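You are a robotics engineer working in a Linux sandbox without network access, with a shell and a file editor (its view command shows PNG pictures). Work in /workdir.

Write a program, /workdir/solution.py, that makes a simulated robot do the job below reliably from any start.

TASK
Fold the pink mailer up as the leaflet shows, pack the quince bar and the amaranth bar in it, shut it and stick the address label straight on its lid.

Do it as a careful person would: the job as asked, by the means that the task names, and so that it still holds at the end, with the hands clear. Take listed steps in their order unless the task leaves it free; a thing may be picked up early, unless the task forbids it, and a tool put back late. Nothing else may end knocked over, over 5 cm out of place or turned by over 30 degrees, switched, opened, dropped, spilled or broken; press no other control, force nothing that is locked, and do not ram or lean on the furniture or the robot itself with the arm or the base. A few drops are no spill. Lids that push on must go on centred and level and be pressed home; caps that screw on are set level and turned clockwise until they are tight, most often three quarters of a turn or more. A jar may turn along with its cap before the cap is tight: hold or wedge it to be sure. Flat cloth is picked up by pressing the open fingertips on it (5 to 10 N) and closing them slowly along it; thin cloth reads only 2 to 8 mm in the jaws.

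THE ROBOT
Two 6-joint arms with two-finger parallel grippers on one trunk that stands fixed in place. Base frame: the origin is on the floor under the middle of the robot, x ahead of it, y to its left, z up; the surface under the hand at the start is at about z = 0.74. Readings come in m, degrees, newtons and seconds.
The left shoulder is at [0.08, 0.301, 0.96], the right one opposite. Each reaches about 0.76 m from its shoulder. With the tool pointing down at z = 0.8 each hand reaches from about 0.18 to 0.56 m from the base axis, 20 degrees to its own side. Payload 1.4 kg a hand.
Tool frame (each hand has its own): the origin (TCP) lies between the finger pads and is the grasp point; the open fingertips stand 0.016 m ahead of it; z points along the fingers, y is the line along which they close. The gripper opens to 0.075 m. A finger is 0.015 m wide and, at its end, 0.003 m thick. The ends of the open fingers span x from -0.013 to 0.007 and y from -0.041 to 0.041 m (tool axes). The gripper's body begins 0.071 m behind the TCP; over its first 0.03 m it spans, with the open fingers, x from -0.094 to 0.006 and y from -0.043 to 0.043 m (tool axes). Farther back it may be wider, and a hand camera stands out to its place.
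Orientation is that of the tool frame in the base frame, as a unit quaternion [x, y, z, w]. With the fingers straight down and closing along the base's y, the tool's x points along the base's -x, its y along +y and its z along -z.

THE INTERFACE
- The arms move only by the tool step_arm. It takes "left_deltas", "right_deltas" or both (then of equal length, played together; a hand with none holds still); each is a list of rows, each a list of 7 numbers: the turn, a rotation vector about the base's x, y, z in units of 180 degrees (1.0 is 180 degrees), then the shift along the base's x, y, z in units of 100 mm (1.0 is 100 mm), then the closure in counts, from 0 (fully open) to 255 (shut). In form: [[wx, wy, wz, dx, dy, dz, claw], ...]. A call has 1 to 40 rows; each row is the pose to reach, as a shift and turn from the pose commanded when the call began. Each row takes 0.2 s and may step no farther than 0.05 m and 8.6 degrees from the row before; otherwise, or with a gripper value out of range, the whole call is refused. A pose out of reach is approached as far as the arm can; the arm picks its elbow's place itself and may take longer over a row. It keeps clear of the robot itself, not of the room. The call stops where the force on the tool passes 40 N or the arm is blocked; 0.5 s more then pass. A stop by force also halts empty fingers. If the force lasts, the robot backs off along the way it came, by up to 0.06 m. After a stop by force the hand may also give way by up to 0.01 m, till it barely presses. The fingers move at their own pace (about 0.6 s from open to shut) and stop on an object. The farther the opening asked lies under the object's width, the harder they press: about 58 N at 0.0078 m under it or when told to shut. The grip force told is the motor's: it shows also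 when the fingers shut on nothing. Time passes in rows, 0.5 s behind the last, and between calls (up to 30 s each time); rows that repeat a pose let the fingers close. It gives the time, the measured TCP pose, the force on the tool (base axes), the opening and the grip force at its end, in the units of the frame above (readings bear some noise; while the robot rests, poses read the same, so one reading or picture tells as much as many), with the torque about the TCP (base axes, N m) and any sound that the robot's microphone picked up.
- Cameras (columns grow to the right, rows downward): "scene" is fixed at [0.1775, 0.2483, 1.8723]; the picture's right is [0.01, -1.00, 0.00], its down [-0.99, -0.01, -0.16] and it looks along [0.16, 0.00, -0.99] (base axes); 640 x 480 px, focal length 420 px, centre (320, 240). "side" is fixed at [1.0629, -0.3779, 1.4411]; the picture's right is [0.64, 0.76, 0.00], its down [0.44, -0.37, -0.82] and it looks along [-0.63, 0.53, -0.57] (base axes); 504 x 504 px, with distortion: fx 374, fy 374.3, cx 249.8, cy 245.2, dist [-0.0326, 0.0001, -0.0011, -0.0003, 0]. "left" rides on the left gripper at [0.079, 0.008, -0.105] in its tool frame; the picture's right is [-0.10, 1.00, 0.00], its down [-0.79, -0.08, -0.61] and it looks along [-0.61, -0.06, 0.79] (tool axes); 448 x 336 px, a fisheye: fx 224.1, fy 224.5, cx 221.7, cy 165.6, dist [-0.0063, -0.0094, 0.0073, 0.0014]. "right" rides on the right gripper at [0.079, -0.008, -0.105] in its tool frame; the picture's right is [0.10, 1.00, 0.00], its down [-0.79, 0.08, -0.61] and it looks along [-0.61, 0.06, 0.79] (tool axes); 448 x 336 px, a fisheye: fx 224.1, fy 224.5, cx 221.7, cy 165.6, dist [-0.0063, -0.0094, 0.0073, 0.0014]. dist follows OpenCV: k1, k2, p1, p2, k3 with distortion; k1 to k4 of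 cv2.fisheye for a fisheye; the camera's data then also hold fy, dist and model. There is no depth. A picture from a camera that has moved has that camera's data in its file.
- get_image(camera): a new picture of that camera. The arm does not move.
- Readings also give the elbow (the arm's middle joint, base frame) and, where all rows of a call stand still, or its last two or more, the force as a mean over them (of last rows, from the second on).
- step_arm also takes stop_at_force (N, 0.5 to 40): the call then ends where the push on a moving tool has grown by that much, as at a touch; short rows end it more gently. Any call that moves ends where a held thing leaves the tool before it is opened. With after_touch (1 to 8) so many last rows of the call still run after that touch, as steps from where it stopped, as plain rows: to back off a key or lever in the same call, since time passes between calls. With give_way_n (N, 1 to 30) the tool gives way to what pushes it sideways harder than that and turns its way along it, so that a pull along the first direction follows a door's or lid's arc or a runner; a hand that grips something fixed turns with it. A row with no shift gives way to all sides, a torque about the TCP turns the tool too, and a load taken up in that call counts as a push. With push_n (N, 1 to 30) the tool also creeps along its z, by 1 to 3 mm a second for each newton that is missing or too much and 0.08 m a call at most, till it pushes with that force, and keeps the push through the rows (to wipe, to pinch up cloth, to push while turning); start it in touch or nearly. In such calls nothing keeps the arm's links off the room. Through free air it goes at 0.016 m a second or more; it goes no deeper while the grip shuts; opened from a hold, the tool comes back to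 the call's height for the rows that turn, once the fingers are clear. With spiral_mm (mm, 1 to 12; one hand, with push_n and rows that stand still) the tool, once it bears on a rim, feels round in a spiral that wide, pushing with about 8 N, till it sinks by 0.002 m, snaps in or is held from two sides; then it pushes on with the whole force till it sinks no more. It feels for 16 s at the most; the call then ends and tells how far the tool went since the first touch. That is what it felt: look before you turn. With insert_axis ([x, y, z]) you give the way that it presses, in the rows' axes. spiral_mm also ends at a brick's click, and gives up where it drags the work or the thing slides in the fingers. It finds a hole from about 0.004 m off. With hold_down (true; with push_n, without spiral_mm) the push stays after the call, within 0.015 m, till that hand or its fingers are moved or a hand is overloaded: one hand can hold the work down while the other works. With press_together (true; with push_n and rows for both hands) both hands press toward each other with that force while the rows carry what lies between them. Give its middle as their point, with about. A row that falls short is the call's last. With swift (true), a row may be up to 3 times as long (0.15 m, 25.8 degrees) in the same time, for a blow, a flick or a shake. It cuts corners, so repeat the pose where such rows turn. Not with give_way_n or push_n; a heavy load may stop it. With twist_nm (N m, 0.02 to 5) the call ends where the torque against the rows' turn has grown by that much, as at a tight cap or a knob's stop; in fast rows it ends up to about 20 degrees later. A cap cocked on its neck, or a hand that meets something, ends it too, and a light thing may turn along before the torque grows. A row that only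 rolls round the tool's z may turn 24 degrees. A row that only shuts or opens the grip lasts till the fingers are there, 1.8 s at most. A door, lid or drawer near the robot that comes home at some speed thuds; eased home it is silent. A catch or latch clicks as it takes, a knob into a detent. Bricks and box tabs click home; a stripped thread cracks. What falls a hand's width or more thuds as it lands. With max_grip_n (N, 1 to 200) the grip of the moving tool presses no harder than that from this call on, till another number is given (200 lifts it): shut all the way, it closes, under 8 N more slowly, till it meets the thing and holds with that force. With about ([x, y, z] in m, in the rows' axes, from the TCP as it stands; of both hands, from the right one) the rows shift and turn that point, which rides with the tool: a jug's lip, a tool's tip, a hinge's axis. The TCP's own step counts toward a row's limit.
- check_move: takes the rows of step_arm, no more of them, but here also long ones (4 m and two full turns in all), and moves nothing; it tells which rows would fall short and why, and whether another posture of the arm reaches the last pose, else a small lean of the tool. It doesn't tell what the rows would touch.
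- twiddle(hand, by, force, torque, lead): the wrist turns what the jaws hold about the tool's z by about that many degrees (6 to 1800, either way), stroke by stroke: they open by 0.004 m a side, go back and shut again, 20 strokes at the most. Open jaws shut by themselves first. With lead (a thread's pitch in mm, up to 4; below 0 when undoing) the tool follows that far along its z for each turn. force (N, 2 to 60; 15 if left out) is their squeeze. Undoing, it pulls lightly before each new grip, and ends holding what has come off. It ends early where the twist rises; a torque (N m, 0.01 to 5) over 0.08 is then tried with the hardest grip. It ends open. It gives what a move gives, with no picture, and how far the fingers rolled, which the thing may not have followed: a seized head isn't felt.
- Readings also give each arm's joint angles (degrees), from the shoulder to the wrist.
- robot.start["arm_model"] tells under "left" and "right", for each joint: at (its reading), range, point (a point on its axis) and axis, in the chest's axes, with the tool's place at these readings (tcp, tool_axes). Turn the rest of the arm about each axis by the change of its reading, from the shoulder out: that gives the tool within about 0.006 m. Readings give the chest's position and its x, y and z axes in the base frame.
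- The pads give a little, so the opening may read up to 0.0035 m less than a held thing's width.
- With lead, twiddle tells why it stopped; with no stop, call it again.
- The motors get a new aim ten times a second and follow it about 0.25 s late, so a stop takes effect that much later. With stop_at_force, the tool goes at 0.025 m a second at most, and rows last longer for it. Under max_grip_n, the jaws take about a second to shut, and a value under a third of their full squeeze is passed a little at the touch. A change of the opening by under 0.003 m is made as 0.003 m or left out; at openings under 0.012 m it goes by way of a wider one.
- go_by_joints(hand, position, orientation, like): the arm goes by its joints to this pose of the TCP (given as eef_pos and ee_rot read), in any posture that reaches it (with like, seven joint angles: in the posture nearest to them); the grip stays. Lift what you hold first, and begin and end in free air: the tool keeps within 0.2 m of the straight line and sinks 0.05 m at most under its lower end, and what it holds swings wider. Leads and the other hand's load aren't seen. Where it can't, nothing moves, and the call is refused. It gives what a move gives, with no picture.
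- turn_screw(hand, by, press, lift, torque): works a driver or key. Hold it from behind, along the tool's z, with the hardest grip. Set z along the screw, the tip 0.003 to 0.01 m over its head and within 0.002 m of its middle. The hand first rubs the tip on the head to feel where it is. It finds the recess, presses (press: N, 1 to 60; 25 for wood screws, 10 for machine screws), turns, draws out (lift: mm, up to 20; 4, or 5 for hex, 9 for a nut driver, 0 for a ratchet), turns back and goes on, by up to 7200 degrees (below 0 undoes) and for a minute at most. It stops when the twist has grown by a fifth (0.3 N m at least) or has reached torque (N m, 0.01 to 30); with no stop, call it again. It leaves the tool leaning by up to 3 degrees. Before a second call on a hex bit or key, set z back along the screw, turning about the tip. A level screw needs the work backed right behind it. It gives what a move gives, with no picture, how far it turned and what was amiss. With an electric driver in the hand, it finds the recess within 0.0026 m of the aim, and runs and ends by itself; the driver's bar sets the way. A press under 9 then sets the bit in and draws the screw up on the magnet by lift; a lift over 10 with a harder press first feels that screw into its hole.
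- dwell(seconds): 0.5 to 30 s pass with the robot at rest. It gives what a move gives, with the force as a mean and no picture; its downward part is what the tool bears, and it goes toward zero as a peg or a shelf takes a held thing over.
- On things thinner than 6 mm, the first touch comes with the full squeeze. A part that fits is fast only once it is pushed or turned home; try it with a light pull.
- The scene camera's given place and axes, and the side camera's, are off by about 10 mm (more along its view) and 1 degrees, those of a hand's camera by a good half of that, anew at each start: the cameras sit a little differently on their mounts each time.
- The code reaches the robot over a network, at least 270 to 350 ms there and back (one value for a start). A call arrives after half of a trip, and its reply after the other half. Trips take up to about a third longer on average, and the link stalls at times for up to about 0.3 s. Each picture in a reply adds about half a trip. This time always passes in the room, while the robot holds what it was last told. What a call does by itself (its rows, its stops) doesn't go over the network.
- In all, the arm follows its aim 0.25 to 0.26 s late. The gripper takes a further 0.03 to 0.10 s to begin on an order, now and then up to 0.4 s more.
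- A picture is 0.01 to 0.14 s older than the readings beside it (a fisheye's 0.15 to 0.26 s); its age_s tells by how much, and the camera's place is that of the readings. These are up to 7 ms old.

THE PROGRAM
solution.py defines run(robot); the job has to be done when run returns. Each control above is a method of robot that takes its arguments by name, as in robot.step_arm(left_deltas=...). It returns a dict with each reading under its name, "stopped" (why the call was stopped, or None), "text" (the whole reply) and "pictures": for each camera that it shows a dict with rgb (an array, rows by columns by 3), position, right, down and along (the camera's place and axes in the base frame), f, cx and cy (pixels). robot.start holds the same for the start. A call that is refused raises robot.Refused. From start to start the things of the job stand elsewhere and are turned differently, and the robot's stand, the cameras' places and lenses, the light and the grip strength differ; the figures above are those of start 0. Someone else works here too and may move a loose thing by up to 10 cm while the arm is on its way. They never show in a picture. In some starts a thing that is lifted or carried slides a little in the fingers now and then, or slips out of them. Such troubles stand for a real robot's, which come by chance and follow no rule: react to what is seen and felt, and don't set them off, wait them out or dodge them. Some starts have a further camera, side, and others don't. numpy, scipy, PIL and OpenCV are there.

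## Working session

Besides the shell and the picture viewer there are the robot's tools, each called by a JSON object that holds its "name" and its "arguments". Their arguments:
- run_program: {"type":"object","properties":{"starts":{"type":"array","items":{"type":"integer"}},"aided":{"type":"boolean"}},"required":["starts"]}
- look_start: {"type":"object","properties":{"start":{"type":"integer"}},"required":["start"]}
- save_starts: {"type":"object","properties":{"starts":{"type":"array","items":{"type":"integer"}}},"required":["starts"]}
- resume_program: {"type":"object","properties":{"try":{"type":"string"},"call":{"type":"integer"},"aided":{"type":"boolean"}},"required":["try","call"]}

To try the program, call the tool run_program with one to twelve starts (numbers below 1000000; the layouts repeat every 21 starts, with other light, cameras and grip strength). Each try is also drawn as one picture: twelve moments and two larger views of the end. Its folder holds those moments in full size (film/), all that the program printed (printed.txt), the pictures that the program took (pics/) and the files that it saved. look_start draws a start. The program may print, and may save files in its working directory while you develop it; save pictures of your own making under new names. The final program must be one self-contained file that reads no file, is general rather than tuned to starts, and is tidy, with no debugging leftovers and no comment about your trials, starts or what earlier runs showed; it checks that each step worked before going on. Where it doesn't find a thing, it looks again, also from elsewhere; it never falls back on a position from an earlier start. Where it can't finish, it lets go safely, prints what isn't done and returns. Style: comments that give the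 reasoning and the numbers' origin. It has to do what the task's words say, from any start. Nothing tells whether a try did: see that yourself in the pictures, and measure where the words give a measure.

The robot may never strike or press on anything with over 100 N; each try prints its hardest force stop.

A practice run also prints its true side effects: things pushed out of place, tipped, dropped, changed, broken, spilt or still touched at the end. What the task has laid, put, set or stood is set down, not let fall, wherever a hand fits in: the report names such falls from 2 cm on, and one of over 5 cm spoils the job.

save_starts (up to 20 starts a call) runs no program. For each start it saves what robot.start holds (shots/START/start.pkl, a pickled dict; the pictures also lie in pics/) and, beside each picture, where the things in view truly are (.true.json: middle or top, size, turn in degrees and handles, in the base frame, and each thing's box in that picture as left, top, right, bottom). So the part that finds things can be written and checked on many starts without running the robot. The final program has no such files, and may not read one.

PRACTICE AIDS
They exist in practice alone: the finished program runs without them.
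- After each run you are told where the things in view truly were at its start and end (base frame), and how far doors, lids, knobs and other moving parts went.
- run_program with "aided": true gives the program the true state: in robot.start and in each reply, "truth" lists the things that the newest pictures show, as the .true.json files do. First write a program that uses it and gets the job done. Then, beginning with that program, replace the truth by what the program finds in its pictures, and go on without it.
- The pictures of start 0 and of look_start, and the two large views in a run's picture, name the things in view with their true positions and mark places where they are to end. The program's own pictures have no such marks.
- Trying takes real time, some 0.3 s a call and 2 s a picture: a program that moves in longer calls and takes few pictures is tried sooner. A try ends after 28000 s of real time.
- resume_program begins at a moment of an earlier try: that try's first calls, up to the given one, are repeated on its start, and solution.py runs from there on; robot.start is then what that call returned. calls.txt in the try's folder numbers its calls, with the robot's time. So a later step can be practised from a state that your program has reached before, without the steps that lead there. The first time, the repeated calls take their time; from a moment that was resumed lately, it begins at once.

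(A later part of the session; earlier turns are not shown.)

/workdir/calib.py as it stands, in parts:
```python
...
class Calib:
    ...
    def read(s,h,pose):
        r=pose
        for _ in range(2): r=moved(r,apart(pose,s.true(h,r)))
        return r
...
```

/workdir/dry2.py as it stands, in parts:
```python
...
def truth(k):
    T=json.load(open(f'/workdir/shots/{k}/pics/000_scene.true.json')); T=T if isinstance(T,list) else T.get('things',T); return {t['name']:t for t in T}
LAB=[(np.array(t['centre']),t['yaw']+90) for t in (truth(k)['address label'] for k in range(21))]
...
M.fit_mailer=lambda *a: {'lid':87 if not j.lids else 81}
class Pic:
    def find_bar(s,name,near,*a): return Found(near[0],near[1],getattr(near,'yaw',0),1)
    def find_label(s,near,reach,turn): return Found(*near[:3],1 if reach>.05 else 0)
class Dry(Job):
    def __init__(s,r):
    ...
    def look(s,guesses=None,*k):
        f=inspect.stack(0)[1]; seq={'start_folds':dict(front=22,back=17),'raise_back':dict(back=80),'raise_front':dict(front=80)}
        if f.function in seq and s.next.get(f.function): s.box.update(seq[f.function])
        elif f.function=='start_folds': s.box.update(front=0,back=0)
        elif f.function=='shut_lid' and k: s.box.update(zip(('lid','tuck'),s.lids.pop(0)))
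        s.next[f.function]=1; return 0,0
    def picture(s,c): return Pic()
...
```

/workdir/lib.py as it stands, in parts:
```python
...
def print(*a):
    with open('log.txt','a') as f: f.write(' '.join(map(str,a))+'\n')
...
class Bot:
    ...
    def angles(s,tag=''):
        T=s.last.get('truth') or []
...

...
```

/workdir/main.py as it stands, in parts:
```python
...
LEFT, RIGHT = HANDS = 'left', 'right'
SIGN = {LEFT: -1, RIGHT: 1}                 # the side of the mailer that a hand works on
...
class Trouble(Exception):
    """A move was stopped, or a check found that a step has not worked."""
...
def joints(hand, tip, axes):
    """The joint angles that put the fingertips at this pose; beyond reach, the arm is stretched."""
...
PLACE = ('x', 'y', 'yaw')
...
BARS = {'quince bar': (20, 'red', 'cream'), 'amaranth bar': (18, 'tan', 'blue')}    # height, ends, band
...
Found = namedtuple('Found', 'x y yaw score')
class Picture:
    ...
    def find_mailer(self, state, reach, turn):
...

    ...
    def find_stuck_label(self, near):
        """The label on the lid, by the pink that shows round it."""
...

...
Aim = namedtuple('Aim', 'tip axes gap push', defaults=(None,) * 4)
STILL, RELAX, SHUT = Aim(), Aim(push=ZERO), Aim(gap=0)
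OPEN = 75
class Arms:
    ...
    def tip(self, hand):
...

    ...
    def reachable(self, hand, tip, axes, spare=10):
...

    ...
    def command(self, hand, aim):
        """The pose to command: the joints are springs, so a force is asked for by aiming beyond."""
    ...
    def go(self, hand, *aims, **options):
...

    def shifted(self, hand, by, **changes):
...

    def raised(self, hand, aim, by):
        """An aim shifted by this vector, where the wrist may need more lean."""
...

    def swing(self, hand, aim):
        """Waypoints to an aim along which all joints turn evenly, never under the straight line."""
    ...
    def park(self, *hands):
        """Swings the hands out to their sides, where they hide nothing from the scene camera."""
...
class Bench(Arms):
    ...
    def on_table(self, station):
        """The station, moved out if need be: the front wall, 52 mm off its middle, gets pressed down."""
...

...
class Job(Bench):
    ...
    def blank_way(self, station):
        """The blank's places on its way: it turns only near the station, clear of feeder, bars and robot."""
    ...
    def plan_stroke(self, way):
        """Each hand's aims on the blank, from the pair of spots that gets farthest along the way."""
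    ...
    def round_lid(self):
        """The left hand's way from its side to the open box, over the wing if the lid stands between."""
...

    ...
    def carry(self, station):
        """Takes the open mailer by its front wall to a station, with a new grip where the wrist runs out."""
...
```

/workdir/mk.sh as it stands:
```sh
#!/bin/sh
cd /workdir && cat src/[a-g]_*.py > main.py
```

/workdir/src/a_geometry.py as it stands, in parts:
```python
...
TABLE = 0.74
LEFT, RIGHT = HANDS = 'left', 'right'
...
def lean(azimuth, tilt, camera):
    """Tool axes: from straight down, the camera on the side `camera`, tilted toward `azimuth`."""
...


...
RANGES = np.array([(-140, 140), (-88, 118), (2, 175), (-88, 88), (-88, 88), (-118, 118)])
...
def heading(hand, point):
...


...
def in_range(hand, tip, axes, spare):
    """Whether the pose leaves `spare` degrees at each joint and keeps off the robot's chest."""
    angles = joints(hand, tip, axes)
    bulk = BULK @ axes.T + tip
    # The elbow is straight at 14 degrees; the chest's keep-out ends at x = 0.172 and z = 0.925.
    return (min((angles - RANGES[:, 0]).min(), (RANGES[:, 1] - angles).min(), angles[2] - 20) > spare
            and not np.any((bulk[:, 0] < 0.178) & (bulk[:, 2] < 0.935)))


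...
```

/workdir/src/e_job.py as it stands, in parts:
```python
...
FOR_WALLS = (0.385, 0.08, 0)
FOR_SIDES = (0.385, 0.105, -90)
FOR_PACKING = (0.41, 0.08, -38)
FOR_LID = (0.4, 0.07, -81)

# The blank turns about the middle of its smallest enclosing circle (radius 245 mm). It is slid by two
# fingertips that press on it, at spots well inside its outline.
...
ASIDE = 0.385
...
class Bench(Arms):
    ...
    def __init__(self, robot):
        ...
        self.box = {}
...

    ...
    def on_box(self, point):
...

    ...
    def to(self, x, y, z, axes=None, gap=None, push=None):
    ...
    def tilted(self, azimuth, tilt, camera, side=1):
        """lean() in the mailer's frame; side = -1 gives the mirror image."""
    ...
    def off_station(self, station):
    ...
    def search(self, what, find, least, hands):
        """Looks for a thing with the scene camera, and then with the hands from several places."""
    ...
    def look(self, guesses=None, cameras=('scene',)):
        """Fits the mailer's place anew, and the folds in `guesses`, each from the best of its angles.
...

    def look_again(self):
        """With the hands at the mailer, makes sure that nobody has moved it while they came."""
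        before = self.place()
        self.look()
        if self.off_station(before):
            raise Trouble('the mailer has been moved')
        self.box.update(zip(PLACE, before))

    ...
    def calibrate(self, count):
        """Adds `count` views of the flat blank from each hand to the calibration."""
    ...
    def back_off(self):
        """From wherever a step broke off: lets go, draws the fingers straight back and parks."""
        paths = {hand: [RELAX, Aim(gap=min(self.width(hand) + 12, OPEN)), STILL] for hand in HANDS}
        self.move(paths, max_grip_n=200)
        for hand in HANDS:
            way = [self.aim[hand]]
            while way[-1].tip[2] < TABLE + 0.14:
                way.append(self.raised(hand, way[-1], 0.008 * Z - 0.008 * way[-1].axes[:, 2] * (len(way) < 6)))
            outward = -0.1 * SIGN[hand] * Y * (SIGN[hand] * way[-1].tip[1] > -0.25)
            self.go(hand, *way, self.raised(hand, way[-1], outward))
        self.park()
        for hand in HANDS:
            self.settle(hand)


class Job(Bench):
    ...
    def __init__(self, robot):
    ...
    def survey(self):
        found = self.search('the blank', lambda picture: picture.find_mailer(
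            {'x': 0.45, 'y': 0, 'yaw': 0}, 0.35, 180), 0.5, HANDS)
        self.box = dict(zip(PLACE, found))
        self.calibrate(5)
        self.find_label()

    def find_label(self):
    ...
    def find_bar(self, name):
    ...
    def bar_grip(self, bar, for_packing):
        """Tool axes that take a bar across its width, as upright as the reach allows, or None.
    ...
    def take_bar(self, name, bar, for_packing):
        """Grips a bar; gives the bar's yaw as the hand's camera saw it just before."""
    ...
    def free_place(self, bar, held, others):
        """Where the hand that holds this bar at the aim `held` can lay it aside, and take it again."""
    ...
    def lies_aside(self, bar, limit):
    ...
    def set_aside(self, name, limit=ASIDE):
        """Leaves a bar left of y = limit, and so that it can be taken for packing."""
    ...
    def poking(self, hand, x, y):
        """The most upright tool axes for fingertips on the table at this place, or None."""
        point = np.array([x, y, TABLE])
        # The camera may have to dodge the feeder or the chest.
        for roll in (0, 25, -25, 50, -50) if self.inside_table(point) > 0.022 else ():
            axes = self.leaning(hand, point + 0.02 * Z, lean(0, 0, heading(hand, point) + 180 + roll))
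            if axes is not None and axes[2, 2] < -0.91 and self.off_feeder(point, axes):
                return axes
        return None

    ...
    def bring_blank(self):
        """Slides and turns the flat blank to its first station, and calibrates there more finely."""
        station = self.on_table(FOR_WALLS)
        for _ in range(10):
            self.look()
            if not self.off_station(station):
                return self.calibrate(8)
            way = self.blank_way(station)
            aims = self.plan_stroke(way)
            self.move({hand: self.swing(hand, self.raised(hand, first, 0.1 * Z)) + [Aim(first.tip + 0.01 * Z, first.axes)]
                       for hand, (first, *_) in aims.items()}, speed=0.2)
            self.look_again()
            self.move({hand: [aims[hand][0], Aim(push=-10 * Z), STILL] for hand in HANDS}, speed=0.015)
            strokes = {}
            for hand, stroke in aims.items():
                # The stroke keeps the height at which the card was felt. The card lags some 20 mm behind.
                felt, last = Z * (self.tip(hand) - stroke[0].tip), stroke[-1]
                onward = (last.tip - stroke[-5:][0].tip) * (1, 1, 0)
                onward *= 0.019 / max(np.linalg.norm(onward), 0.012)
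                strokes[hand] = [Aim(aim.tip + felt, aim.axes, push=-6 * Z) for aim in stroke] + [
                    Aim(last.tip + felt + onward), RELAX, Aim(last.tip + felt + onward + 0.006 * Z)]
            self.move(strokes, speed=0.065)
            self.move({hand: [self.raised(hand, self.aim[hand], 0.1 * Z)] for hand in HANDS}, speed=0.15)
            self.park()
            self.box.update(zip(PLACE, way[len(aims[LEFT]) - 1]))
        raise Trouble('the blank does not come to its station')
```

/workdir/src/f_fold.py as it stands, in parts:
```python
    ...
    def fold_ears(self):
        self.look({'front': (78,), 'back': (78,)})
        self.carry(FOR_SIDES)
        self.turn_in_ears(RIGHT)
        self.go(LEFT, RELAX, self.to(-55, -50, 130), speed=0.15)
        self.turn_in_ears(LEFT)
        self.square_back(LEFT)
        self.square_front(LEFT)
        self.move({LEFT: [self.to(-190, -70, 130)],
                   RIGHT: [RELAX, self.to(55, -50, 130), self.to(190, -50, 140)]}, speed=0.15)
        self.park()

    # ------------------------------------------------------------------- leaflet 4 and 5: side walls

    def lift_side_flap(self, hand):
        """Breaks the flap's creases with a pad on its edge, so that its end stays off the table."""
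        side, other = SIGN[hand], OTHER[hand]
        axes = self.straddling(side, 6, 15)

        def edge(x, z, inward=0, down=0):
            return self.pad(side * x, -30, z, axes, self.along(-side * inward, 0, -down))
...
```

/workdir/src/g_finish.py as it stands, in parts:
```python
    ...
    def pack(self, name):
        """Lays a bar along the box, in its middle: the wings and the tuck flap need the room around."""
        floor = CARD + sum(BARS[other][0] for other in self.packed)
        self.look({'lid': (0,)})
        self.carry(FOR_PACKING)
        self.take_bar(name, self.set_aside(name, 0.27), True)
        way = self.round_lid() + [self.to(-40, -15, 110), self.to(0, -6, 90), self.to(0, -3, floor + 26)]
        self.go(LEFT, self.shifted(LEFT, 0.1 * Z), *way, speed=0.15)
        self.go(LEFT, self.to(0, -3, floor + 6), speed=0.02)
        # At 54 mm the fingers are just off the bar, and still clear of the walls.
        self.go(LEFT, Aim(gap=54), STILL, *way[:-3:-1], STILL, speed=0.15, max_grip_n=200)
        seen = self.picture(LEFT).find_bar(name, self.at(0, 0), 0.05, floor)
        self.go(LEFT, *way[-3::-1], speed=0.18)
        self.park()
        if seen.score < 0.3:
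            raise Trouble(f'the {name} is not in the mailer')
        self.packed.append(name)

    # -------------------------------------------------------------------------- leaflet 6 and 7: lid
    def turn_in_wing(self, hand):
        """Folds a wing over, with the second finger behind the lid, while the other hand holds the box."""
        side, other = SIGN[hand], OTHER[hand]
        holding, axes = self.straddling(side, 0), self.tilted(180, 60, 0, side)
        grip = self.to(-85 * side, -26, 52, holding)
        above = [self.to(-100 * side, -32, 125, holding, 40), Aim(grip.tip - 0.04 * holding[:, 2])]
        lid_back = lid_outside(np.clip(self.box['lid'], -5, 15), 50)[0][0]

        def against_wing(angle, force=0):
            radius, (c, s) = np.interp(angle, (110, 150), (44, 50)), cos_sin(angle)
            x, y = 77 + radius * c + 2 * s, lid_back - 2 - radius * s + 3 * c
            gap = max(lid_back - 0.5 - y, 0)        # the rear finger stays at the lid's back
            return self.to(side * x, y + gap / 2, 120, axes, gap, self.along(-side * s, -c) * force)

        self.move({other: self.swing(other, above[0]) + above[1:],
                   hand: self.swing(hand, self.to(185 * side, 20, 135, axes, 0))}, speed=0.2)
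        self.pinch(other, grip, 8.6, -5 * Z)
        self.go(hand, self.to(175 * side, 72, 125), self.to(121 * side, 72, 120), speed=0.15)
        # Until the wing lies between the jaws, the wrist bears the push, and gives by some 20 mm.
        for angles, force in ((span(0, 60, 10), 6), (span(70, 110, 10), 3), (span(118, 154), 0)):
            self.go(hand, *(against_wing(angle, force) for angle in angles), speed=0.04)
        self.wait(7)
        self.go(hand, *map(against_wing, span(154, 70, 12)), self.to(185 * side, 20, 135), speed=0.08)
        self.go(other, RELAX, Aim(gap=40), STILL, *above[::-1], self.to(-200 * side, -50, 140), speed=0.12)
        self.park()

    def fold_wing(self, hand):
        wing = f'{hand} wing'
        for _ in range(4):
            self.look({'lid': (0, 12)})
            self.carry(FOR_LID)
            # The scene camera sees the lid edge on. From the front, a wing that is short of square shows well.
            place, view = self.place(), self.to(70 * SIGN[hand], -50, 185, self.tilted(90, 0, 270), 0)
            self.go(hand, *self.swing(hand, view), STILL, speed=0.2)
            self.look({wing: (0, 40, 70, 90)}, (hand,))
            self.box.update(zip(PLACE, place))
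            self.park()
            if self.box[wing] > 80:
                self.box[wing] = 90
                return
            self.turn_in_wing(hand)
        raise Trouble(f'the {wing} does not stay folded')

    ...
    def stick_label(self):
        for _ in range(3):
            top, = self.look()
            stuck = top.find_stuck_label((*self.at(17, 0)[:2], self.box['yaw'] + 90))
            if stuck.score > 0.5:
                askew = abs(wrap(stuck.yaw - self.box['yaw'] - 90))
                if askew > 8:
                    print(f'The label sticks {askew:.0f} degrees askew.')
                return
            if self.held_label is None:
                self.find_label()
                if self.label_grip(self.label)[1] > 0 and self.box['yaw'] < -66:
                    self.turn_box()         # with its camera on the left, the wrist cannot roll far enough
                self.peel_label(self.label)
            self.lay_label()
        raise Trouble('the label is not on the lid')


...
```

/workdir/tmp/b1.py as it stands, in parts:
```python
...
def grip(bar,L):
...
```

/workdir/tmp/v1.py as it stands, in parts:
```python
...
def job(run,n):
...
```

```bash
cd /workdir && sed -n 70,73p runs/099_start11/calls.txt | cut -c1-300; cat > tmp/s1.py <<'E'
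from v2 import *
import pickle
run='099_start11'; j=job(run,67); np.set_printoptions(suppress=True,linewidth=200)
for box in ((.527,.073,159),(.438,.114,79),(.441,.088,54)):
    j.box=dict(zip(PLACE,box)); A=j.plan_stroke(j.blank_way(j.on_table(FOR_WALLS)))
    print(box,len(A[RIGHT]))
    for a in A[RIGHT][:20:2]:
        c=j.command(RIGHT,a._replace(push=-6*Z)); print('  ',np.round(a.tip*1000),round(np.degrees(np.arccos(-a.axes[2,2]))),np.round(joints(RIGHT,*c)),np.round((c[0]-a.tip)*1000))
E
python tmp/s1.py
```

```text
70 157.0 s get_image
71 160.1 s step_arm
72 163.3 s step_arm
73 164.9 s step_arm
(0.527, 0.073, 159) 24
   [541. -74. 744.] 12 [25. 80. 26. 67. -1. -4.] [ -8. -13. -10.]
   [519. -58. 744.] 10 [28. 77. 32. 66. -1. -4.] [ -6. -14.  -9.]
   [497. -41. 744.] 10 [30. 71. 44. 59. -1. -4.] [ -6. -15.  -9.]
   [475. -24. 744.] 8 [33. 71. 45. 61. -1. -4.] [ -4. -15.  -8.]
   [452.  -7. 744.] 6 [36. 71. 45. 63. -1. -5.] [ -2. -15.  -7.]
   [430.  10. 743.] 4 [39. 72. 43. 65. -1. -3.] [ -1. -15.  -7.]
   [415.   6. 743.] 0 [40. 74. 39. 70. -1. -4.] [  2. -14.  -6.]
   [400.   5. 743.] 0 [41. 69. 50. 65. -1. -4.] [  2. -14.  -6.]
   [385.   6. 743.] 0 [43. 65. 57. 61. -1. -5.] [  2. -15.  -5.]
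   [370.   9. 743.] 0 [44. 63. 62. 59. -1. -3.] [  2. -15.  -5.]
(0.438, 0.114, 79) 16
   [516.  32. 745.] 22 [36. 72. 44. 48. -1. -5.] [ -9. -20. -15.]
   [515.  16. 745.] 20 [34. 72. 44. 50. -1. -4.] [ -9. -19. -14.]
   [501.   1. 744.] 14 [34. 75. 37. 59. -1. -4.] [ -6. -17. -11.]
   [484. -12. 744.] 8 [34. 79. 28. 69. -1. -4.] [ -3. -15.  -8.]
   [466. -22. 743.] 4 [34. 77. 33. 70. -1. -5.] [ -2. -14.  -7.]
   [446. -30. 743.] 0 [35. 76. 36. 72. -1. -6.] [  0. -13.  -6.]
   [426. -35. 743.] 0 [36. 67. 53. 63. -1. -4.] [ -0. -13.  -5.]
   [405. -37. 743.] 0 [37. 62. 64. 58. -1. -5.] [ -0. -14.  -5.]
(0.441, 0.088, 54) 18
   [490.  -2. 744.] 10 [34. 81. 25. 69. -1. -5.] [ -4. -15.  -9.]
   [477.  -7. 744.] 10 [35. 72. 43. 60. -1. -5.] [ -5. -16.  -9.]
   [460. -16. 743.] 4 [35. 76. 34. 70. -1. -4.] [ -1. -14.  -7.]
   [442. -23. 743.] 0 [36. 76. 36. 72. -1. -5.] [  1. -13.  -6.]
   [423. -27. 743.] 0 [37. 68. 52. 64. -1. -5.] [  0. -14.  -6.]
   [404. -29. 743.] 0 [38. 63. 62. 59. -1. -6.] [  0. -14.  -5.]
   [384. -28. 743.] 0 [40. 59. 70. 55. -1. -6.] [  0. -15.  -5.]
   [365. -25. 743.] 0 [42. 56. 75. 52. -1. -6.] [  1. -15.  -4.]
   [349. -17. 743.] 0 [44. 54. 78. 51. -1. -5.] [  1. -16.  -4.]
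```

```bash
cd /workdir && for s in 8 11 14; do echo start $s; grep -B9 -A0 "TROUBLE the jaws" runs/099_start$s/dev.log | grep -v "park\|search" | sed "s/'//g" | cut -c1-170| tail -7; done; echo; sed -n '/== fold the right wing/,/TROUBLE/p' runs/099_start9/dev.log | tail -9 | sed "s/'//g" | cut -c1-150; echo; sed -n '/^4[89] /,/^56 /p' runs/099_start7/dev.log | cut -c1-150; grep -A3 "^7[67] " runs/099_start7/dev.log | cut -c1-100 | head -3
```

```text
start 8
   look {x: 408, y: 81, yaw: -38, lid: 0} true (397, 83, -38) {lid: -1}
   found the amaranth bar [532.0, 459.0, -1.0, 68.0]
271 746s take_bar:1044<pack L[-136,372,86]w75f4 
272 746s take_bar:1045<pack left 
273 749s take_bar:1054<pack L[-142,380,6]w75f6 amaranth=(532,548,749,1)
274 755s take_bar:1055<pack L[-142,381,6]w0f1 
   TROUBLE the jaws have not closed on the amaranth bar [] 1057
start 11
   found the amaranth bar [574.0, 330.0, -86.0, 73.0]
   found the quince bar [484.0, 253.0, -14.0, 97.0]
34 68s take_bar:1044<set_aside L[48,-257,86]w75f5 
35 68s take_bar:1045<set_aside left 
36 71s take_bar:1054<set_aside L[51,-265,8]w75f1 amaranth=(598,252,749,94)
37 77s take_bar:1055<set_aside L[52,-266,6]w0f6 
   TROUBLE the jaws have not closed on the amaranth bar [] 1057
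start 14
   found the quince bar [368.0, 337.0, 51.0, 93.0]
   found the amaranth bar [534.0, 461.0, 1.0, 69.0]
45 87s take_bar:1044<set_aside L[172,-234,85]w75f1 
46 87s take_bar:1045<set_aside left 
47 90s take_bar:1054<set_aside L[177,-238,7]w75f2 quince=(365,260,750,57)
48 96s take_bar:1055<set_aside L[177,-239,6]w0f1 
   TROUBLE the jaws have not closed on the quince bar [] 1057

279 803s look:887<carry scene 
   look {x: 397, y: 67, yaw: -81} true (395, 68, -81) {}
280 810s fold_wing:1559 R[71,-54,182]w0f4 
281 810s look:887<fold_wing right 
   look {x: 397, y: 65, yaw: -81, RW: 0} true (395, 68, -81) {RW: -1}
282 816s park:782<fold_wing R[578,-292,206]w0f0 
283 821s turn_in_wing:1540<fold_wing L[-85,-52,83]w40f2 R[189,16,133]w0f3 
284 823s pinch:1206<turn_in_wing L[-78,-31,68]w40f1 STOP stopped in row 4 (left hand): the force on the tool passed its limit at 46 N (the readings ar
   TROUBLE stopped in row 4 (left hand): the force on the tool passed its limit at 46 N (the readings are from after the stop); the commanded pose is 

48 107s take_bar:1054<set_aside L[169,-155,6]w75f1 
49 111s take_bar:1055<set_aside L[168,-156,6]w45f4 
50 112s set_aside:1088<clear_table L[168,-156,36]w45f2 amaranth=(496,160,779,127)
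51 115s set_aside:1089<clear_table L[267,-198,38]w21f0 STOP stopped in row 7 (left hand): the held thing left the tool; the commanded pose is now the 
   TROUBLE stopped in row 7 (left hand): the held thing left the tool; the commanded pose is now the measured one [] 747
   BACK OFF
52 117s back_off:959 L[267,-197,38]w34f1 R[-376,377,211]w75f2 
53 120s back_off:965 L[274,-194,140]w34f2 
54 121s back_off:965 R[-376,377,211]w75f1 
55 125s park:782<back_off L[631,-45,211]w34f4 R[-381,373,210]w75f3 
56 126s settle:788<back_off 
76 178s bring_blank:1158 L[165,-218,15]w0f24 R[51,42,0]w0f19 box=(362,96,76)
77 179s bring_blank:1158 L[158,-231,30]w0f8 R[49,38,3]w0f6 STOP stopped in row 1 (left hand): the fo
   TROUBLE stopped in row 1 (left hand): the force on the tool passed its limit at 44 N (the reading
```

```bash
cd /workdir && for s in 7 8 9 10 14; do echo start $s; grep -A1 "turn_in_wing:1540" runs/099_start$s/dev.log | grep -v "^--" | sed "s/'//g; s/^[0-9]* [0-9]*s [a-z_]*:[0-9]*<[a-z_]* //" | cut -c1-70 | paste - - ; done; sed -n 283,285p runs/099_start9/calls.txt; grep -h "peel_label:173" runs/099_start{7,8,9,10,14}/dev.log | cut -c1-90
```

```text
start 7
L[-85,-52,84]w40f1 R[186,19,135]w0f7 	L[-86,-32,47]w9f8 
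L[-187,15,130]w0f1 R[85,-47,87]w40f2 	R[85,-29,50]w9f10 RI=87 RW=87
start 8
L[-84,-46,87]w40f2 R[185,21,135]w0f3 	L[-85,-26,52]w9f9 
L[-187,19,135]w0f2 R[85,-46,87]w40f3 	R[85,-27,51]w9f10 RW=87
start 9
L[-85,-52,83]w40f2 R[189,16,133]w0f3 	L[-78,-31,68]w40f1 STOP stopped in row 4 (left hand): the force on the
L[-89,-48,85]w40f1 R[187,19,134]w0f2 	L[-88,-29,52]w9f12 box=(395,72,-81) quince=(389,70,753,99) amaranth=(3
L[-187,20,135]w0f2 R[86,-46,85]w40f4 	R[84,-27,49]w9f6 RI=89 RW=87
start 10
L[-86,-47,88]w40f2 R[185,21,134]w0f3 	L[-85,-28,51]w9f5 
L[-186,19,135]w0f1 R[84,-46,87]w40f1 	R[85,-26,51]w9f7 RW=87
start 14
L[-85,-46,86]w40f1 R[186,20,135]w0f1 	L[-86,-27,52]w9f6 
L[-186,19,136]w0f2 R[85,-46,88]w40f3 	R[85,-27,50]w9f6 RI=88 RW=88
283 821.4 s step_arm
284 823.0 s step_arm
285 824.7 s step_arm
457 1338s peel_label:1733<stick_label R[471,-106,90]w0f3 STOP stopped in row 10 (right han
458 1340s peel_label:1735<stick_label R[470,-107,87]w0f19 
459 1345s peel_label:1737<stick_label R[460,-151,195]w0f1 label=(332,-405,907,-91,'tilt55'
460 1345s peel_label:1738<stick_label right 
406 1154s peel_label:1733<stick_label R[431,-88,87]w0f5 label=(393,-357,825,-79)
407 1155s peel_label:1735<stick_label R[431,-88,87]w0f4 
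408 1160s peel_label:1737<stick_label R[431,-127,203]w0f3 label=(345,-367,922,-80,'tilt53'
409 1160s peel_label:1738<stick_label right 
397 1169s peel_label:1733<stick_label R[403,-102,87]w0f5 STOP stopped in row 10 (right han
398 1171s peel_label:1735<stick_label R[401,-103,86]w0f4 label=(385,-341,825,-96)
399 1176s peel_label:1737<stick_label R[391,-140,202]w0f2 label=(339,-334,919,-96,'tilt54'
400 1176s peel_label:1738<stick_label right 
399 1142s peel_label:1733<stick_label R[356,-169,83]w0f4 label=(317,-319,828,-104,'tilt1')
400 1143s peel_label:1735<stick_label R[356,-169,83]w0f3 label=(317,-319,828,-104)
401 1148s peel_label:1737<stick_label R[346,-190,213]w0f1 label=(278,-309,933,-105,'tilt72
402 1148s peel_label:1738<stick_label right 
415 1162s peel_label:1733<stick_label R[370,-107,87]w0f5 label=(378,-310,825,-90)
416 1163s peel_label:1735<stick_label R[371,-108,87]w0f5 
417 1167s peel_label:1737<stick_label R[364,-144,203]w0f2 label=(334,-309,922,-90,'tilt53'
418 1167s peel_label:1738<stick_label right 
```

```bash
cd /workdir && cat > tmp/s2.py <<'E'
"""offline: strokes per layout, bar grips and places, with several real calibrations"""
from v2 import *
import dry2,time
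for run,n in (('099_start11',67),('099_start7',None),('099_start14',None)):
    n=n or [int(re.search(r'call (\d+)',l).group(1)) for l in open(f'runs/{run}/dev.log') if l.startswith('== bring')][0]
    out=[];bad=[]
    for k in range(21):
        j=job(run,n); T=dry2.truth(k); m=T['pink mailer']; edge=[260,310,260,260,260,310,260,210,310,210,260,310,210,310,260,210,310,360,260,310,210][k]
        j.table=np.float32([[edge,-600],[edge,490 if k==13 else 550],[900,490 if k==13 else 550],[900,-600]]); j.label=Found(*dry2.LAB[k][0][:2],dry2.LAB[k][1],1)
        j.box=dict(x=m['centre'][0],y=m['centre'][1],yaw=m['yaw']); st=j.on_table(FOR_WALLS); c=0; el=180
        try:
            while j.off_station(st) and c<10:
                way=j.blank_way(st); A=j.plan_stroke(way); j.box.update(zip(PLACE,way[len(A[LEFT])-1])); c+=1
                el=min(el,min(joints(h,*j.command(h,a._replace(push=-6*Z)))[2] for h in HANDS for a in A[h]))
        except Trouble as e: c='X'
        out.append(f'{c}/{el:.0f}')
        B=sorted((Found(*T[b]['centre'][:2],T[b]['yaw'],1) for b in BARS),key=lambda b:-b.y)
        for i,b in enumerate(B):
            if j.lies_aside(b,ASIDE): continue
            g=j.bar_grip(b,False)
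            if g is None: bad.append((k,'rake')); continue
            try:
                p=j.free_place(b,Aim(np.array([b.x,b.y,TABLE+.006]),g),[B[1-i]]); B[i]=Found(*p.tip[:2],0,1)
                if abs(round(p.tip[0]*100)-46)<6: bad.append((k,i,np.round(p.tip[:2],2).tolist()))
            except Trouble: bad.append((k,'noplace'))
    print(run,*out); print('  ',bad)
E
time python tmp/s2.py
python - <<'E'
p='/workdir/src/a_geometry.py'; s=open(p).read()
s=s.replace("""    # The elbow is straight at 14 degrees; the chest's keep-out ends at x = 0.172 and z = 0.925.
    return (min((angles - RANGES[:, 0]).min(), (RANGES[:, 1] - angles).min(), angles[2] - 20) > spare
""","""    # The elbow is straight at 14 degrees. Near that, its friction reads as a great force, which stops the
    # arm; so it needs more to spare. The chest's keep-out ends at x = 0.172 and z = 0.925.
    return (min((angles - RANGES[:, 0]).min(), (RANGES[:, 1] - angles).min(), (angles[2] - 17) / 4) > spare
""")
open(p,'w').write(s)
p='/workdir/src/e_job.py'; s=open(p).read()
s=s.replace("lean(0, 0, heading(hand, point) + 180 + roll))\n            if axes is not None and axes[2, 2] < -0.91","lean(0, 0, heading(hand, point) + 180 + roll), 10)\n            if axes is not None and axes[2, 2] < -0.86")
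open(p,'w').write(s)
E
./mk.sh; python tmp/s2.py
```

```text
099_start11 1/24 2/24 1/32 2/31 2/25 2/26 2/26 2/22 1/61 1/32 1/71 3/21 2/30 3/26 3/27 1/76 1/28 3/22 1/26 1/29 2/33
   []
099_start7 1/26 2/21 1/29 2/29 2/23 2/25 2/26 2/26 1/64 1/31 1/69 3/23 2/29 3/25 3/28 1/78 1/26 3/24 1/22 1/22 2/32
   []
099_start14 1/25 2/26 1/23 2/27 2/25 2/24 2/23 2/22 1/64 1/23 1/72 3/26 2/26 3/26 3/26 1/78 1/26 3/23 1/22 1/25 2/25
   []
099_start11 1/54 2/52 1/55 2/56 2/54 2/57 2/54 2/56 1/61 1/54 1/71 3/52 2/55 3/54 3/54 1/76 1/57 3/55 2/53 1/54 2/56
   []
099_start7 1/52 2/53 1/55 2/58 2/55 2/56 2/53 2/56 1/64 1/53 1/69 3/56 2/55 3/53 3/52 1/78 1/55 3/52 2/54 1/55 2/58
   []
099_start14 1/56 2/52 1/55 2/57 2/52 2/54 2/51 2/54 1/64 1/51 1/72 3/55 2/58 3/55 3/50 1/78 1/59 3/53 2/55 1/53 2/56
   []
real	2m20.483s
user	2m17.963s
sys	0m2.607s
```

```bash
cd /workdir && grep -l "left the tool" runs/*/dev.log runs/*/printed.txt 2>/dev/null | cut -d/ -f2 | sort -u | tr '\n' ' '; for f in $(grep -l "left the tool" runs/*/dev.log); do echo; echo $f; grep -B2 "STOP.*left the tool" $f | sed 's/; the commanded.*one//; s/stopped in//' | cut -c1-170; done
```

```text
074_start4 099_start7 
runs/074_start4/dev.log
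43 94s take_bar:958<set_aside L[172,-211,6]w46f2 
44 96s set_aside:984<clear_table L[173,-210,36]w46f3 quince=(428,295,780,-56)
45 101s set_aside:985<clear_table L[329,-303,22]w18f5 STOP  row 11 (left hand): the held thing left the tool quince=(376,449,750,1)

runs/099_start7/dev.log
49 111s take_bar:1055<set_aside L[168,-156,6]w45f4 
50 112s set_aside:1088<clear_table L[168,-156,36]w45f2 amaranth=(496,160,779,127)
51 115s set_aside:1089<clear_table L[267,-198,38]w21f0 STOP  row 7 (left hand): the held thing left the tool amaranth=(502,233,749,139)
```

```bash
cd /workdir && python - <<'E'
def sub(p,*pairs):
    s=open(p).read()
    for a,b in pairs:
        assert s.count(a)==1,(p,a,s.count(a)); s=s.replace(a,b)
    open(p,'w').write(s)
sub('src/e_job.py',
("""            outward = -0.1 * SIGN[hand] * Y * (SIGN[hand] * way[-1].tip[1] > -0.25)
            self.go(hand, *way, self.raised(hand, way[-1], outward))
""","""            for _ in range(10):             # out to the side, clear of the lid, as far as the wrist can follow
                aim = self.raised(hand, way[-1], -0.01 * SIGN[hand] * Y)
                if SIGN[hand] * aim.tip[1] > -0.25 and self.reachable(hand, *aim[:2], 2):
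                    way.append(aim)
            self.go(hand, *way)
"""),
("""        found = self.search('the blank', lambda picture: picture.find_mailer(
            {'x': 0.45, 'y': 0, 'yaw': 0}, 0.35, 180), 0.5, HANDS)
        self.box = dict(zip(PLACE, found))
        self.calibrate(5)
        self.find_label()
""","""        self.find_blank()
        self.calibrate(5)
        self.find_label()

    def find_blank(self):
        found = self.search('the blank', lambda picture: picture.find_mailer(
            {'x': 0.45, 'y': 0, 'yaw': 0}, 0.35, 180), 0.5, HANDS)
        self.box = dict(zip(PLACE, found))
"""),
("""        for _ in range(10):
            self.look()
            if not self.off_station(station):
                return self.calibrate(8)
            way = self.blank_way(station)
            aims = self.plan_stroke(way)
""","""        for _ in range(10):
            self.find_blank()
            self.look()
            if not self.off_station(station):
                return self.calibrate(8)
            aims = self.plan_stroke(self.blank_way(station))
"""),
("""            self.park()
            self.box.update(zip(PLACE, way[len(aims[LEFT]) - 1]))
""",""),
("FOR_LID = (0.4, 0.07, -81)\n","FOR_LID = (0.4, 0.07, -81)\nOUT_OF_THE_WAY = (0.43, -0.03, -60)\n"),
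)
sub('src/g_finish.py',
("""        self.look({'lid': (0,)})
        self.carry(FOR_PACKING)
        self.take_bar(name, self.set_aside(name, 0.27), True)
        way = self.round_lid() + [self.to(-40, -15, 110), self.to(0, -6, 90), self.to(0, -3, floor + 26)]
        self.go(LEFT, self.shifted(LEFT, 0.1 * Z), *way, speed=0.15)
""","""        self.look({'lid': (0,)})
        bar = self.find_bar(name)
        x, y, _ = self.on_box(np.array([bar.x, bar.y, TABLE]))
        if abs(x) < 65 and abs(y) < 45:     # it is in already
            return self.packed.append(name)
        if not self.lies_aside(bar, 0.3):   # it has slipped from the fingers, or was moved
            self.carry(OUT_OF_THE_WAY)
            self.set_aside(name)
        self.carry(FOR_PACKING)
        self.take_bar(name, self.set_aside(name, 0.3), True)
        way = self.round_lid() + [self.to(-40, -15, 110), self.to(0, -6, 90), self.to(0, -3, floor + 26)]
        # The bar is kept low for as long as may be, so that it has not far to fall.
        self.go(LEFT, self.shifted(LEFT, 0.032 * Z), speed=0.06)
        self.go(LEFT, self.to(-160, 140, 38, way[0].axes), *way, speed=0.12)
"""),
("above = [self.to(-100 * side, -32, 125, holding, 40), Aim(grip.tip - 0.04 * holding[:, 2])]",
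 "above = [self.to(-100 * side, -36, 125, holding, 40), self.to(-85 * side, -30, 84)]"),
("""            if self.held_label is None:
                self.find_label()
""","""            if self.held_label is None or top.find_label(self.label, 0.15, 45).score > 0.78:
                self.find_label()
"""),
)
s=open('dry2.py').read()
s=s.replace("        s.next[f.function]=1; return 0,0","        elif f.function=='fold_wing' and k: w,=guesses; s.box[w]=90*s.next.get(w,0); s.next[w]=1\n        s.next[f.function]=1; return (0,0) if k else (Pic(s),)")
s=s.replace("class Pic:\n","class Pic:\n    def __init__(s,j=None): s.j=j\n    def find_stuck_label(s,near): s.j.stuck=not getattr(s.j,'stuck',True); s.j.held_label=None; return Found(*near,s.j.stuck)\n")
open('dry2.py','w').write(s)
E
./mk.sh; python dry2.py 2>&1 | cut -c1-170 | tail -50
```

```text
  raise_back:1297 {'l bars': (9, 14)} 37
  pin:1186 {'r table': (3, 7)} 8
  raise_back:1302 {'l bars': (5, 2)} 18
  raise_front:1327 {'l lid': (-1, 34)} 35
  pin:1186 {'l lid': (-1, 7)} 8
  raise_front:1335 {'l lid': (-1, 2)} 22
  carry:1242 {'r wingL': (0, 10)} 11
  pin:1186 {'l front': (-1, 6)} 8
  turn_in_ears:1366 {'r feeder': (10, (2, 0))} 6
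  turn_in_ears:1368 {'r wingR': (-1, 14)} 15
  turn_in_ears:1370 {'r wingR': (-1, 0)} 10
  pin:1186 {'r fearR': (-1, 6)} 8
  turn_in_ears:1368 {'l wingL': (1, 14)} 15
  turn_in_ears:1370 {'l wingL': (0, 0)} 10
  square_back:1379 {'l wingL': (0, 8)} 9
  square_back:1381 {'l wingL': (2, 2)} 4
  square_back:1382 {'l wingL': (1, 0)} 9
  fold_ears:1403 {'r front': (-1, 0)} 16
  carry:1242 {'r tuck': (-1, 16)} 17
  pack:1531 {'l lid': (3, 2)} 9
  pack:1531 {'l lid': (3, 2)} 8
  fold_wing:1574 {'r margin': (3, 24)} 26
Traceback (most recent call last):
  File "/workdir/dry2.py", line 68, in <module>
    for st in (j.start_folds,j.raise_back,j.raise_front,j.fold_ears,*(partial(j.fold_side,h) for h in HANDS),*(partial(j.pack,n) for n in BARS),*(partial(j.fold_wing,h) f
                                                                                                                                                                          
  File "/workdir/main.py", line 1581, in fold_wing
    self.turn_in_wing(hand)
    ~~~~~~~~~~~~~~~~~^^^^^^
  File "/workdir/main.py", line 1547, in turn_in_wing
    lid_back = lid_outside(np.clip(self.box['lid'], -5, 15), 50)[0][0]
                                   ~~~~~~~~^^^^^^^
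KeyError: 'lid'
```

```bash
cd /workdir && sed -i "s/        elif f.function=='fold_wing' and k: w,=guesses; s.box\[w\]/        elif f.function=='fold_wing' and k: w,=guesses; s.box['lid']=0; s.box[w]/" dry2.py && sed -i "s/\*(partial(j.pack,n) for n in BARS),/lambda:(print('out'),j.carry(OUT_OF_THE_WAY),print('back')),*(partial(j.pack,n) for n in BARS),/" dry2.py && python dry2.py 2>&1 | cut -c1-170 | sed -n '/^out/,$p'; python - <<'E'
import glob,cv2,numpy as np
F=[f for f in sorted(glob.glob('/workdir/runs/098_start0/pics/*.png')) if 'scene' not in f and 'side' not in f and '/000' not in f][:4]
cv2.imwrite('/workdir/tmp/o.png',np.hstack([cv2.resize(cv2.imread(f),None,fx=.7,fy=.7) for f in F]))
E
```

```text
out
  carry:1242 {'r tuck': (-1, 12)} 17
back
  carry:1242 {'r tuck': (-1, 6), 'r lid': (-1, 16)} 17
  pack:1531 {'l lid': (3, 2)} 9
  pack:1531 {'l lid': (3, 2)} 8
  fold_wing:1574 {'r margin': (3, 24)} 26
  turn_in_wing:1561 {'r feeder': (12, (4, 0))} 9
  turn_in_wing:1561 {'r tuck': (-1, 4)} 6
  turn_in_wing:1563 {'r tuck': (-1, 0)} 15
  fold_wing:1574 {'r margin': (3, 25)} 27
  pinch:1212 {'r wingR': (2, 4)} 9
  turn_in_wing:1561 {'l tuck': (-1, 4)} 6
  turn_in_wing:1563 {'l tuck': (-1, 0)} 15
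  turn_in_wing:1564 {'r wingR': (2, 2)} 15
  crease_tuck:1623 {'l tuck': (0, 3)} 4
  crease_tuck:1623 {'l tuck': (-1, 2)} 4
  crease_tuck:1625 {'l tuck': (0, 0)} 7
  tuck_in:1645 {'l lid': (2, 5)} 6
  press_lid:1652 {'l tuck': (0, 10), 'l lid': (1, 11)} 12
  press_lid:1653 {'l lid': (-1, 5), 'l tuck': (-1, 2)} 6
  press_lid:1655 {'l tuck': (-1, 0), 'l lid': (0, 2)} 5
  tuck_in:1641 {'l margin': (1, 18)} 31
  tuck_in:1644 {'l tuck': (3, 0)} 3
  tuck_in:1644 {'l tuck': (0, 2)} 3
  tuck_in:1645 {'l tuck': (-1, 5)} 6
  tuck_in:1647 {'l tuck': (0, 0)} 7
  press_lid:1652 {'l tuck': (-1, 10)} 12
  press_lid:1653 {'l tuck': (-1, 5), 'l lid': (-1, 2)} 6
  press_lid:1655 {'l tuck': (-1, 0)} 5
time 1071.3999999999999
```

View /workdir/tmp/o.png

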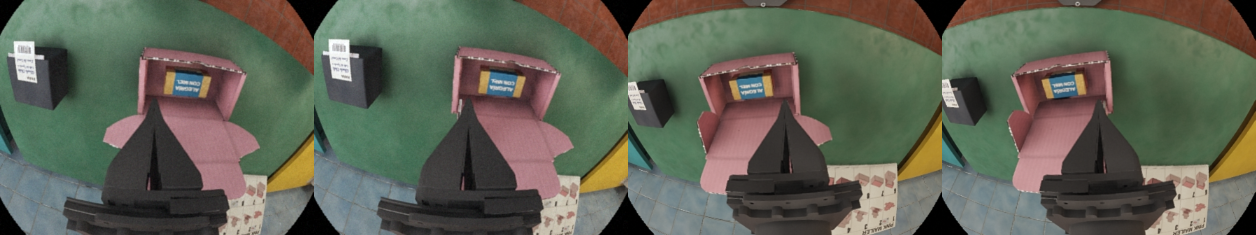

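```bash
cd /workdir && cat > tmp/sub.py <<'E'
def sub(p,*pairs):
    s=open('/workdir/src/'+p).read()
    for a,b in pairs:
        assert s.count(a)==1,(p,a,s.count(a)); s=s.replace(a,b)
    open('/workdir/src/'+p,'w').write(s)
E
cd tmp && python - <<'E'
from sub import sub
sub('e_job.py',("""    def look_again(self):
""","""    def look_closely(self, hand, view, guesses):
        \"\"\"Fits folds that the scene camera sees edge on, in a picture that this hand takes at the aim `view`.\"\"\"
        place = self.place()
        self.go(hand, *self.swing(hand, view), STILL, speed=0.2)
        self.look(guesses, (hand,))
        self.box.update(zip(PLACE, place))
        self.park()

    def look_again(self):
"""))
sub('g_finish.py',("""            # The scene camera sees the lid edge on. From the front, a wing that is short of square shows well.
            place, view = self.place(), self.to(70 * SIGN[hand], -50, 185, self.tilted(90, 0, 270), 0)
            self.go(hand, *self.swing(hand, view), STILL, speed=0.2)
            self.look({wing: (0, 40, 70, 90)}, (hand,))
            self.box.update(zip(PLACE, place))
            self.park()
""","""            # From the front, a wing that is short of square stands out against the table.
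            self.look_closely(hand, self.to(70 * SIGN[hand], -40, 190, self.tilted(90, 22, 270), OPEN),
                              {wing: (0, 40, 70, 90)})
"""))
sub('f_fold.py',("""                   RIGHT: [RELAX, self.to(55, -50, 130), self.to(190, -50, 140)]}, speed=0.15)
        self.park()
""","""                   RIGHT: [RELAX, self.to(55, -50, 130), self.to(190, -50, 140)]}, speed=0.15)
        self.park()
        self.look()
        for hand, side in SIGN.items():
            # From over the side flap, an ear that has not turned in stands out against the table.
            ears = {f'{hand} {wall} ear': (0, 40, 88) for wall in ('front', 'back')}
            self.look_closely(hand, self.to(105 * side, -15, 105, self.tilted(150, 12, 0, side), OPEN), ears)
            if min(self.box[ear] for ear in ears) < 35:
                raise Trouble(f'a {hand} ear has not stayed folded')
            self.box.update(dict.fromkeys(ears, 88))
"""))
E
cd ..; ./mk.sh; python dry2.py 2>&1 | cut -c1-170 | grep "look_closely\|park\|Error\|^time"; cat >> exp.py <<'E'

def earpics(j):
    j.look({'front': (78,), 'back': (78,)}); j.carry(FOR_SIDES)
    for hand, side in SIGN.items():
        ears = {f'{hand} {wall} ear': (0, 40, 88) for wall in ('front', 'back')}
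        j.look_closely(hand, j.to(105 * side, -15, 105, j.tilted(150, 12, 0, side), OPEN), ears)
        j.box.update(dict.fromkeys(ears, 0))
    j.fold_ears()
E
grep "== fold the ears" runs/099_start8/dev.log
```

```text
KeyError: 'right wing'
== fold the ears (call 145)
```

```bash
cd /workdir && sed -i "s/        elif f.function=='fold_wing' and k: w,=guesses;/        elif f.function=='look_closely' and 'wing' in list(guesses)[0]: w,=guesses;/" dry2.py && python dry2.py 2>&1 | cut -c1-170 | grep "look_closely\|park\|Error\|^time"; echo '{"try":"099_start8","call":145,"exp":"earpics"}' > cfg.json
```

```text
time 1095.9999999999998
```

{"name": "resume_program", "arguments": {"try": "099_start8", "call": 145, "aided": true}}

```text
start 8: the program ran to its end; ended at 563 s after 58 calls; force stops 0; side effects: none; picture: runs/100_start8/film.png
truly, at the start (base frame, m): pink mailer middle [0.454, 0.024, 0.741], turned -25.0 degrees; quince bar middle [0.397, 0.309, 0.75], turned 22.0 degrees; pink mailer inside top [0.456, 0.028, 0.743], turned -25.0 degrees; amaranth bar middle [0.545, 0.482, 0.749], turned 68.0 degrees; address label middle [0.388, -0.357, 0.815], turned -79.0 degrees; pink mailer left front ear middle [0.321, -0.007, 0.741], turned to -0.0 degrees (shut 90.0, open 0.0); pink mailer front wall middle [0.419, -0.053, 0.741], turned to 0.0 degrees (shut 90.0, open 0.0); pink mailer left outer wall middle [0.343, 0.075, 0.741], turned to -0.0 degrees (shut 90.0, open 0.0); pink mailer left wall top middle [0.309, 0.091, 0.741], turned to -0.0 degrees (shut 90.0, open 0.0); pink mailer left inner wall middle [0.276, 0.106, 0.741], turned to -0.0 degrees (shut 90.0, open 0.0); pink mailer right front ear middle [0.517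, -0.097, 0.741], turned to -0.0 degrees (shut 90.0, open 0.0); pink mailer left back ear middle [0.391, 0.145, 0.741], turned to 0.0 degrees (shut 90.0, open 0.0); pink mailer back wall middle [0.49, 0.102, 0.741], turned to -0.0 degrees (shut 90.0, open 0.0); pink mailer right outer wall middle [0.565, -0.027, 0.741], turned to -0.0 degrees (shut 90.0, open 0.0); label feeder middle [0.43, -0.349, 0.777], turned -79.0 degrees; pink mailer right wall top middle [0.599, -0.043, 0.741], turned to -0.0 degrees (shut 90.0, open 0.0)
truly, at the end (base frame, m): pink mailer middle [0.381, 0.12, 0.741], turned -86.0 degrees; quince bar middle [0.391, 0.464, 0.75], turned 0.0 degrees; pink mailer inside top [0.385, 0.12, 0.743], turned -86.0 degrees; amaranth bar middle [0.521, 0.466, 0.749], turned 0.0 degrees; address label middle [0.388, -0.357, 0.815], turned -79.0 degrees; label feeder middle [0.43, -0.349, 0.777], turned -79.0 degrees; pink mailer left inner wall middle [0.366, 0.315, 0.742], turned to -0.2 degrees (shut 90.0, open 0.0); pink mailer left wall top middle [0.369, 0.279, 0.742], turned to -0.1 degrees (shut 90.0, open 0.0); pink mailer left lid wing middle [0.432, 0.226, 0.859], turned to -0.1 degrees (shut 90.0, open 0.0); pink mailer left outer wall middle [0.371, 0.242, 0.742], turned to 0.5 degrees (shut 90.0, open 0.0); pink mailer left front ear middle [0.343, 0.199, 0.776], turned to 96.9 degrees (shut 90.0, open 0.0); pink mailer left back ear middle [0.405, 0.207, 0.775], turned to 89.9 degrees (shut 90.0, open 0.0)
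truly, parts that move: pink mailer left front ear turns from 90 (shut) to 0 (open) degrees: -0 at the start, -20.6 to 164.9 on the way, 96.9 at the end; pink mailer front wall turns from 90 (shut) to 0 (open) degrees: 0 at the start, -2.1 to 144 on the way, 85.5 at the end; pink mailer left outer wall turns from 90 (shut) to 0 (open) degrees: -0 at the start, -7.3 to 0.5 on the way, 0.5 at the end; pink mailer left wall top turns from 90 (shut) to 0 (open) degrees: -0 at the start, -2.4 to -0 on the way, -0.1 at the end; pink mailer left inner wall turns from 90 (shut) to 0 (open) degrees: -0 at the start, -1.3 to -0 on the way, -0.2 at the end; pink mailer right front ear turns from 90 (shut) to 0 (open) degrees: -0 at the start, -20.6 to 153.4 on the way, 89.7 at the end; pink mailer left back ear turns from 90 (shut) to 0 (open) degrees: 0 at the start, -29.6 to 153.4 on the way, 89.9 at the end; pink mailer back wall turns from 90 (shut) to 0 (open) degrees: -0 at the start, -0 to 147.6 on the way, 86.6 at the end
```

```bash
cd /workdir && grep "  look" runs/100_start8/dev.log | sed "s/'//g" | grep "FE" | cut -c1-150; cat > tmp/hp.py <<'E'
import glob,cv2,numpy as np,sys
F=[f for f in sorted(glob.glob(f'/workdir/runs/{sys.argv[1]}/pics/*.png')) if 'scene' not in f and 'side' not in f and '/000' not in f]
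F=[F[int(i)] for i in sys.argv[2:]] if sys.argv[2:] else F[:4]
cv2.imwrite('/workdir/tmp/o.png',np.hstack([cv2.resize(cv2.imread(f)[:230,40:-40],None,fx=.85,fy=.85) for f in F]))
E
python tmp/hp.py 100_start8
```

```text
   look {x: 390, y: 108, yaw: -90, LFE: -7, LBE: -14} true (379, 110, -90) {LFE: -8, LBE: -14}
   look {x: 390, y: 107, yaw: -90, RFE: -9, RBE: -14} true (379, 110, -90) {RFE: -8, RBE: -14}
   look {x: 390, y: 108, yaw: -89, LFE: 72, LBE: 39} true (379, 110, -89) {LFE: 97, LBE: 90}
   look {x: 391, y: 118, yaw: -86, RFE: 47, RBE: 50} true (381, 120, -86) {RFE: 90, RBE: 97}
```

View /workdir/tmp/o.png

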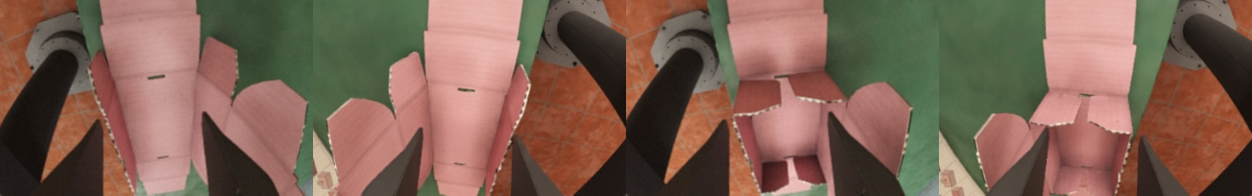

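```bash
cd /workdir && tail -16 runs/100_start8/dev.log | sed "s/'//g" | cut -c1-140
```

```text
191 522s square_back:1390<fold_ears L[-184,40,85]w0f6 
192 524s square_front:1396<fold_ears L[-80,-87,37]w0f4 
193 526s square_front:1398<fold_ears L[-83,-60,40]w0f9 front=93
194 528s square_front:1399<fold_ears L[-169,-85,77]w0f3 front=86
195 532s fold_ears:1411 L[-189,-70,130]w0f4 R[189,-50,139]w0f5 
196 536s park:783<fold_ears L[-438,-189,209]w0f1 R[654,-190,209]w0f5 
197 536s look:889<fold_ears scene 
   look {x: 390, y: 108, yaw: -89} true (379, 110, -89) {}
198 543s look_closely:914<fold_ears L[-104,-15,105]w75f3 
199 543s look:889<look_closely left 
   look {x: 390, y: 108, yaw: -89, LFE: 72, LBE: 39} true (379, 110, -89) {LFE: 97, LBE: 90}
200 550s park:783<look_closely L[-443,-177,210]w75f2 
201 556s look_closely:914<fold_ears R[105,-14,106]w75f4 box=(381,120,-86)
202 556s look:889<look_closely right 
   look {x: 391, y: 118, yaw: -86, RFE: 47, RBE: 50} true (381, 120, -86) {RFE: 90, RBE: 97}
203 563s park:783<look_closely R[650,-201,210]w75f4 
```

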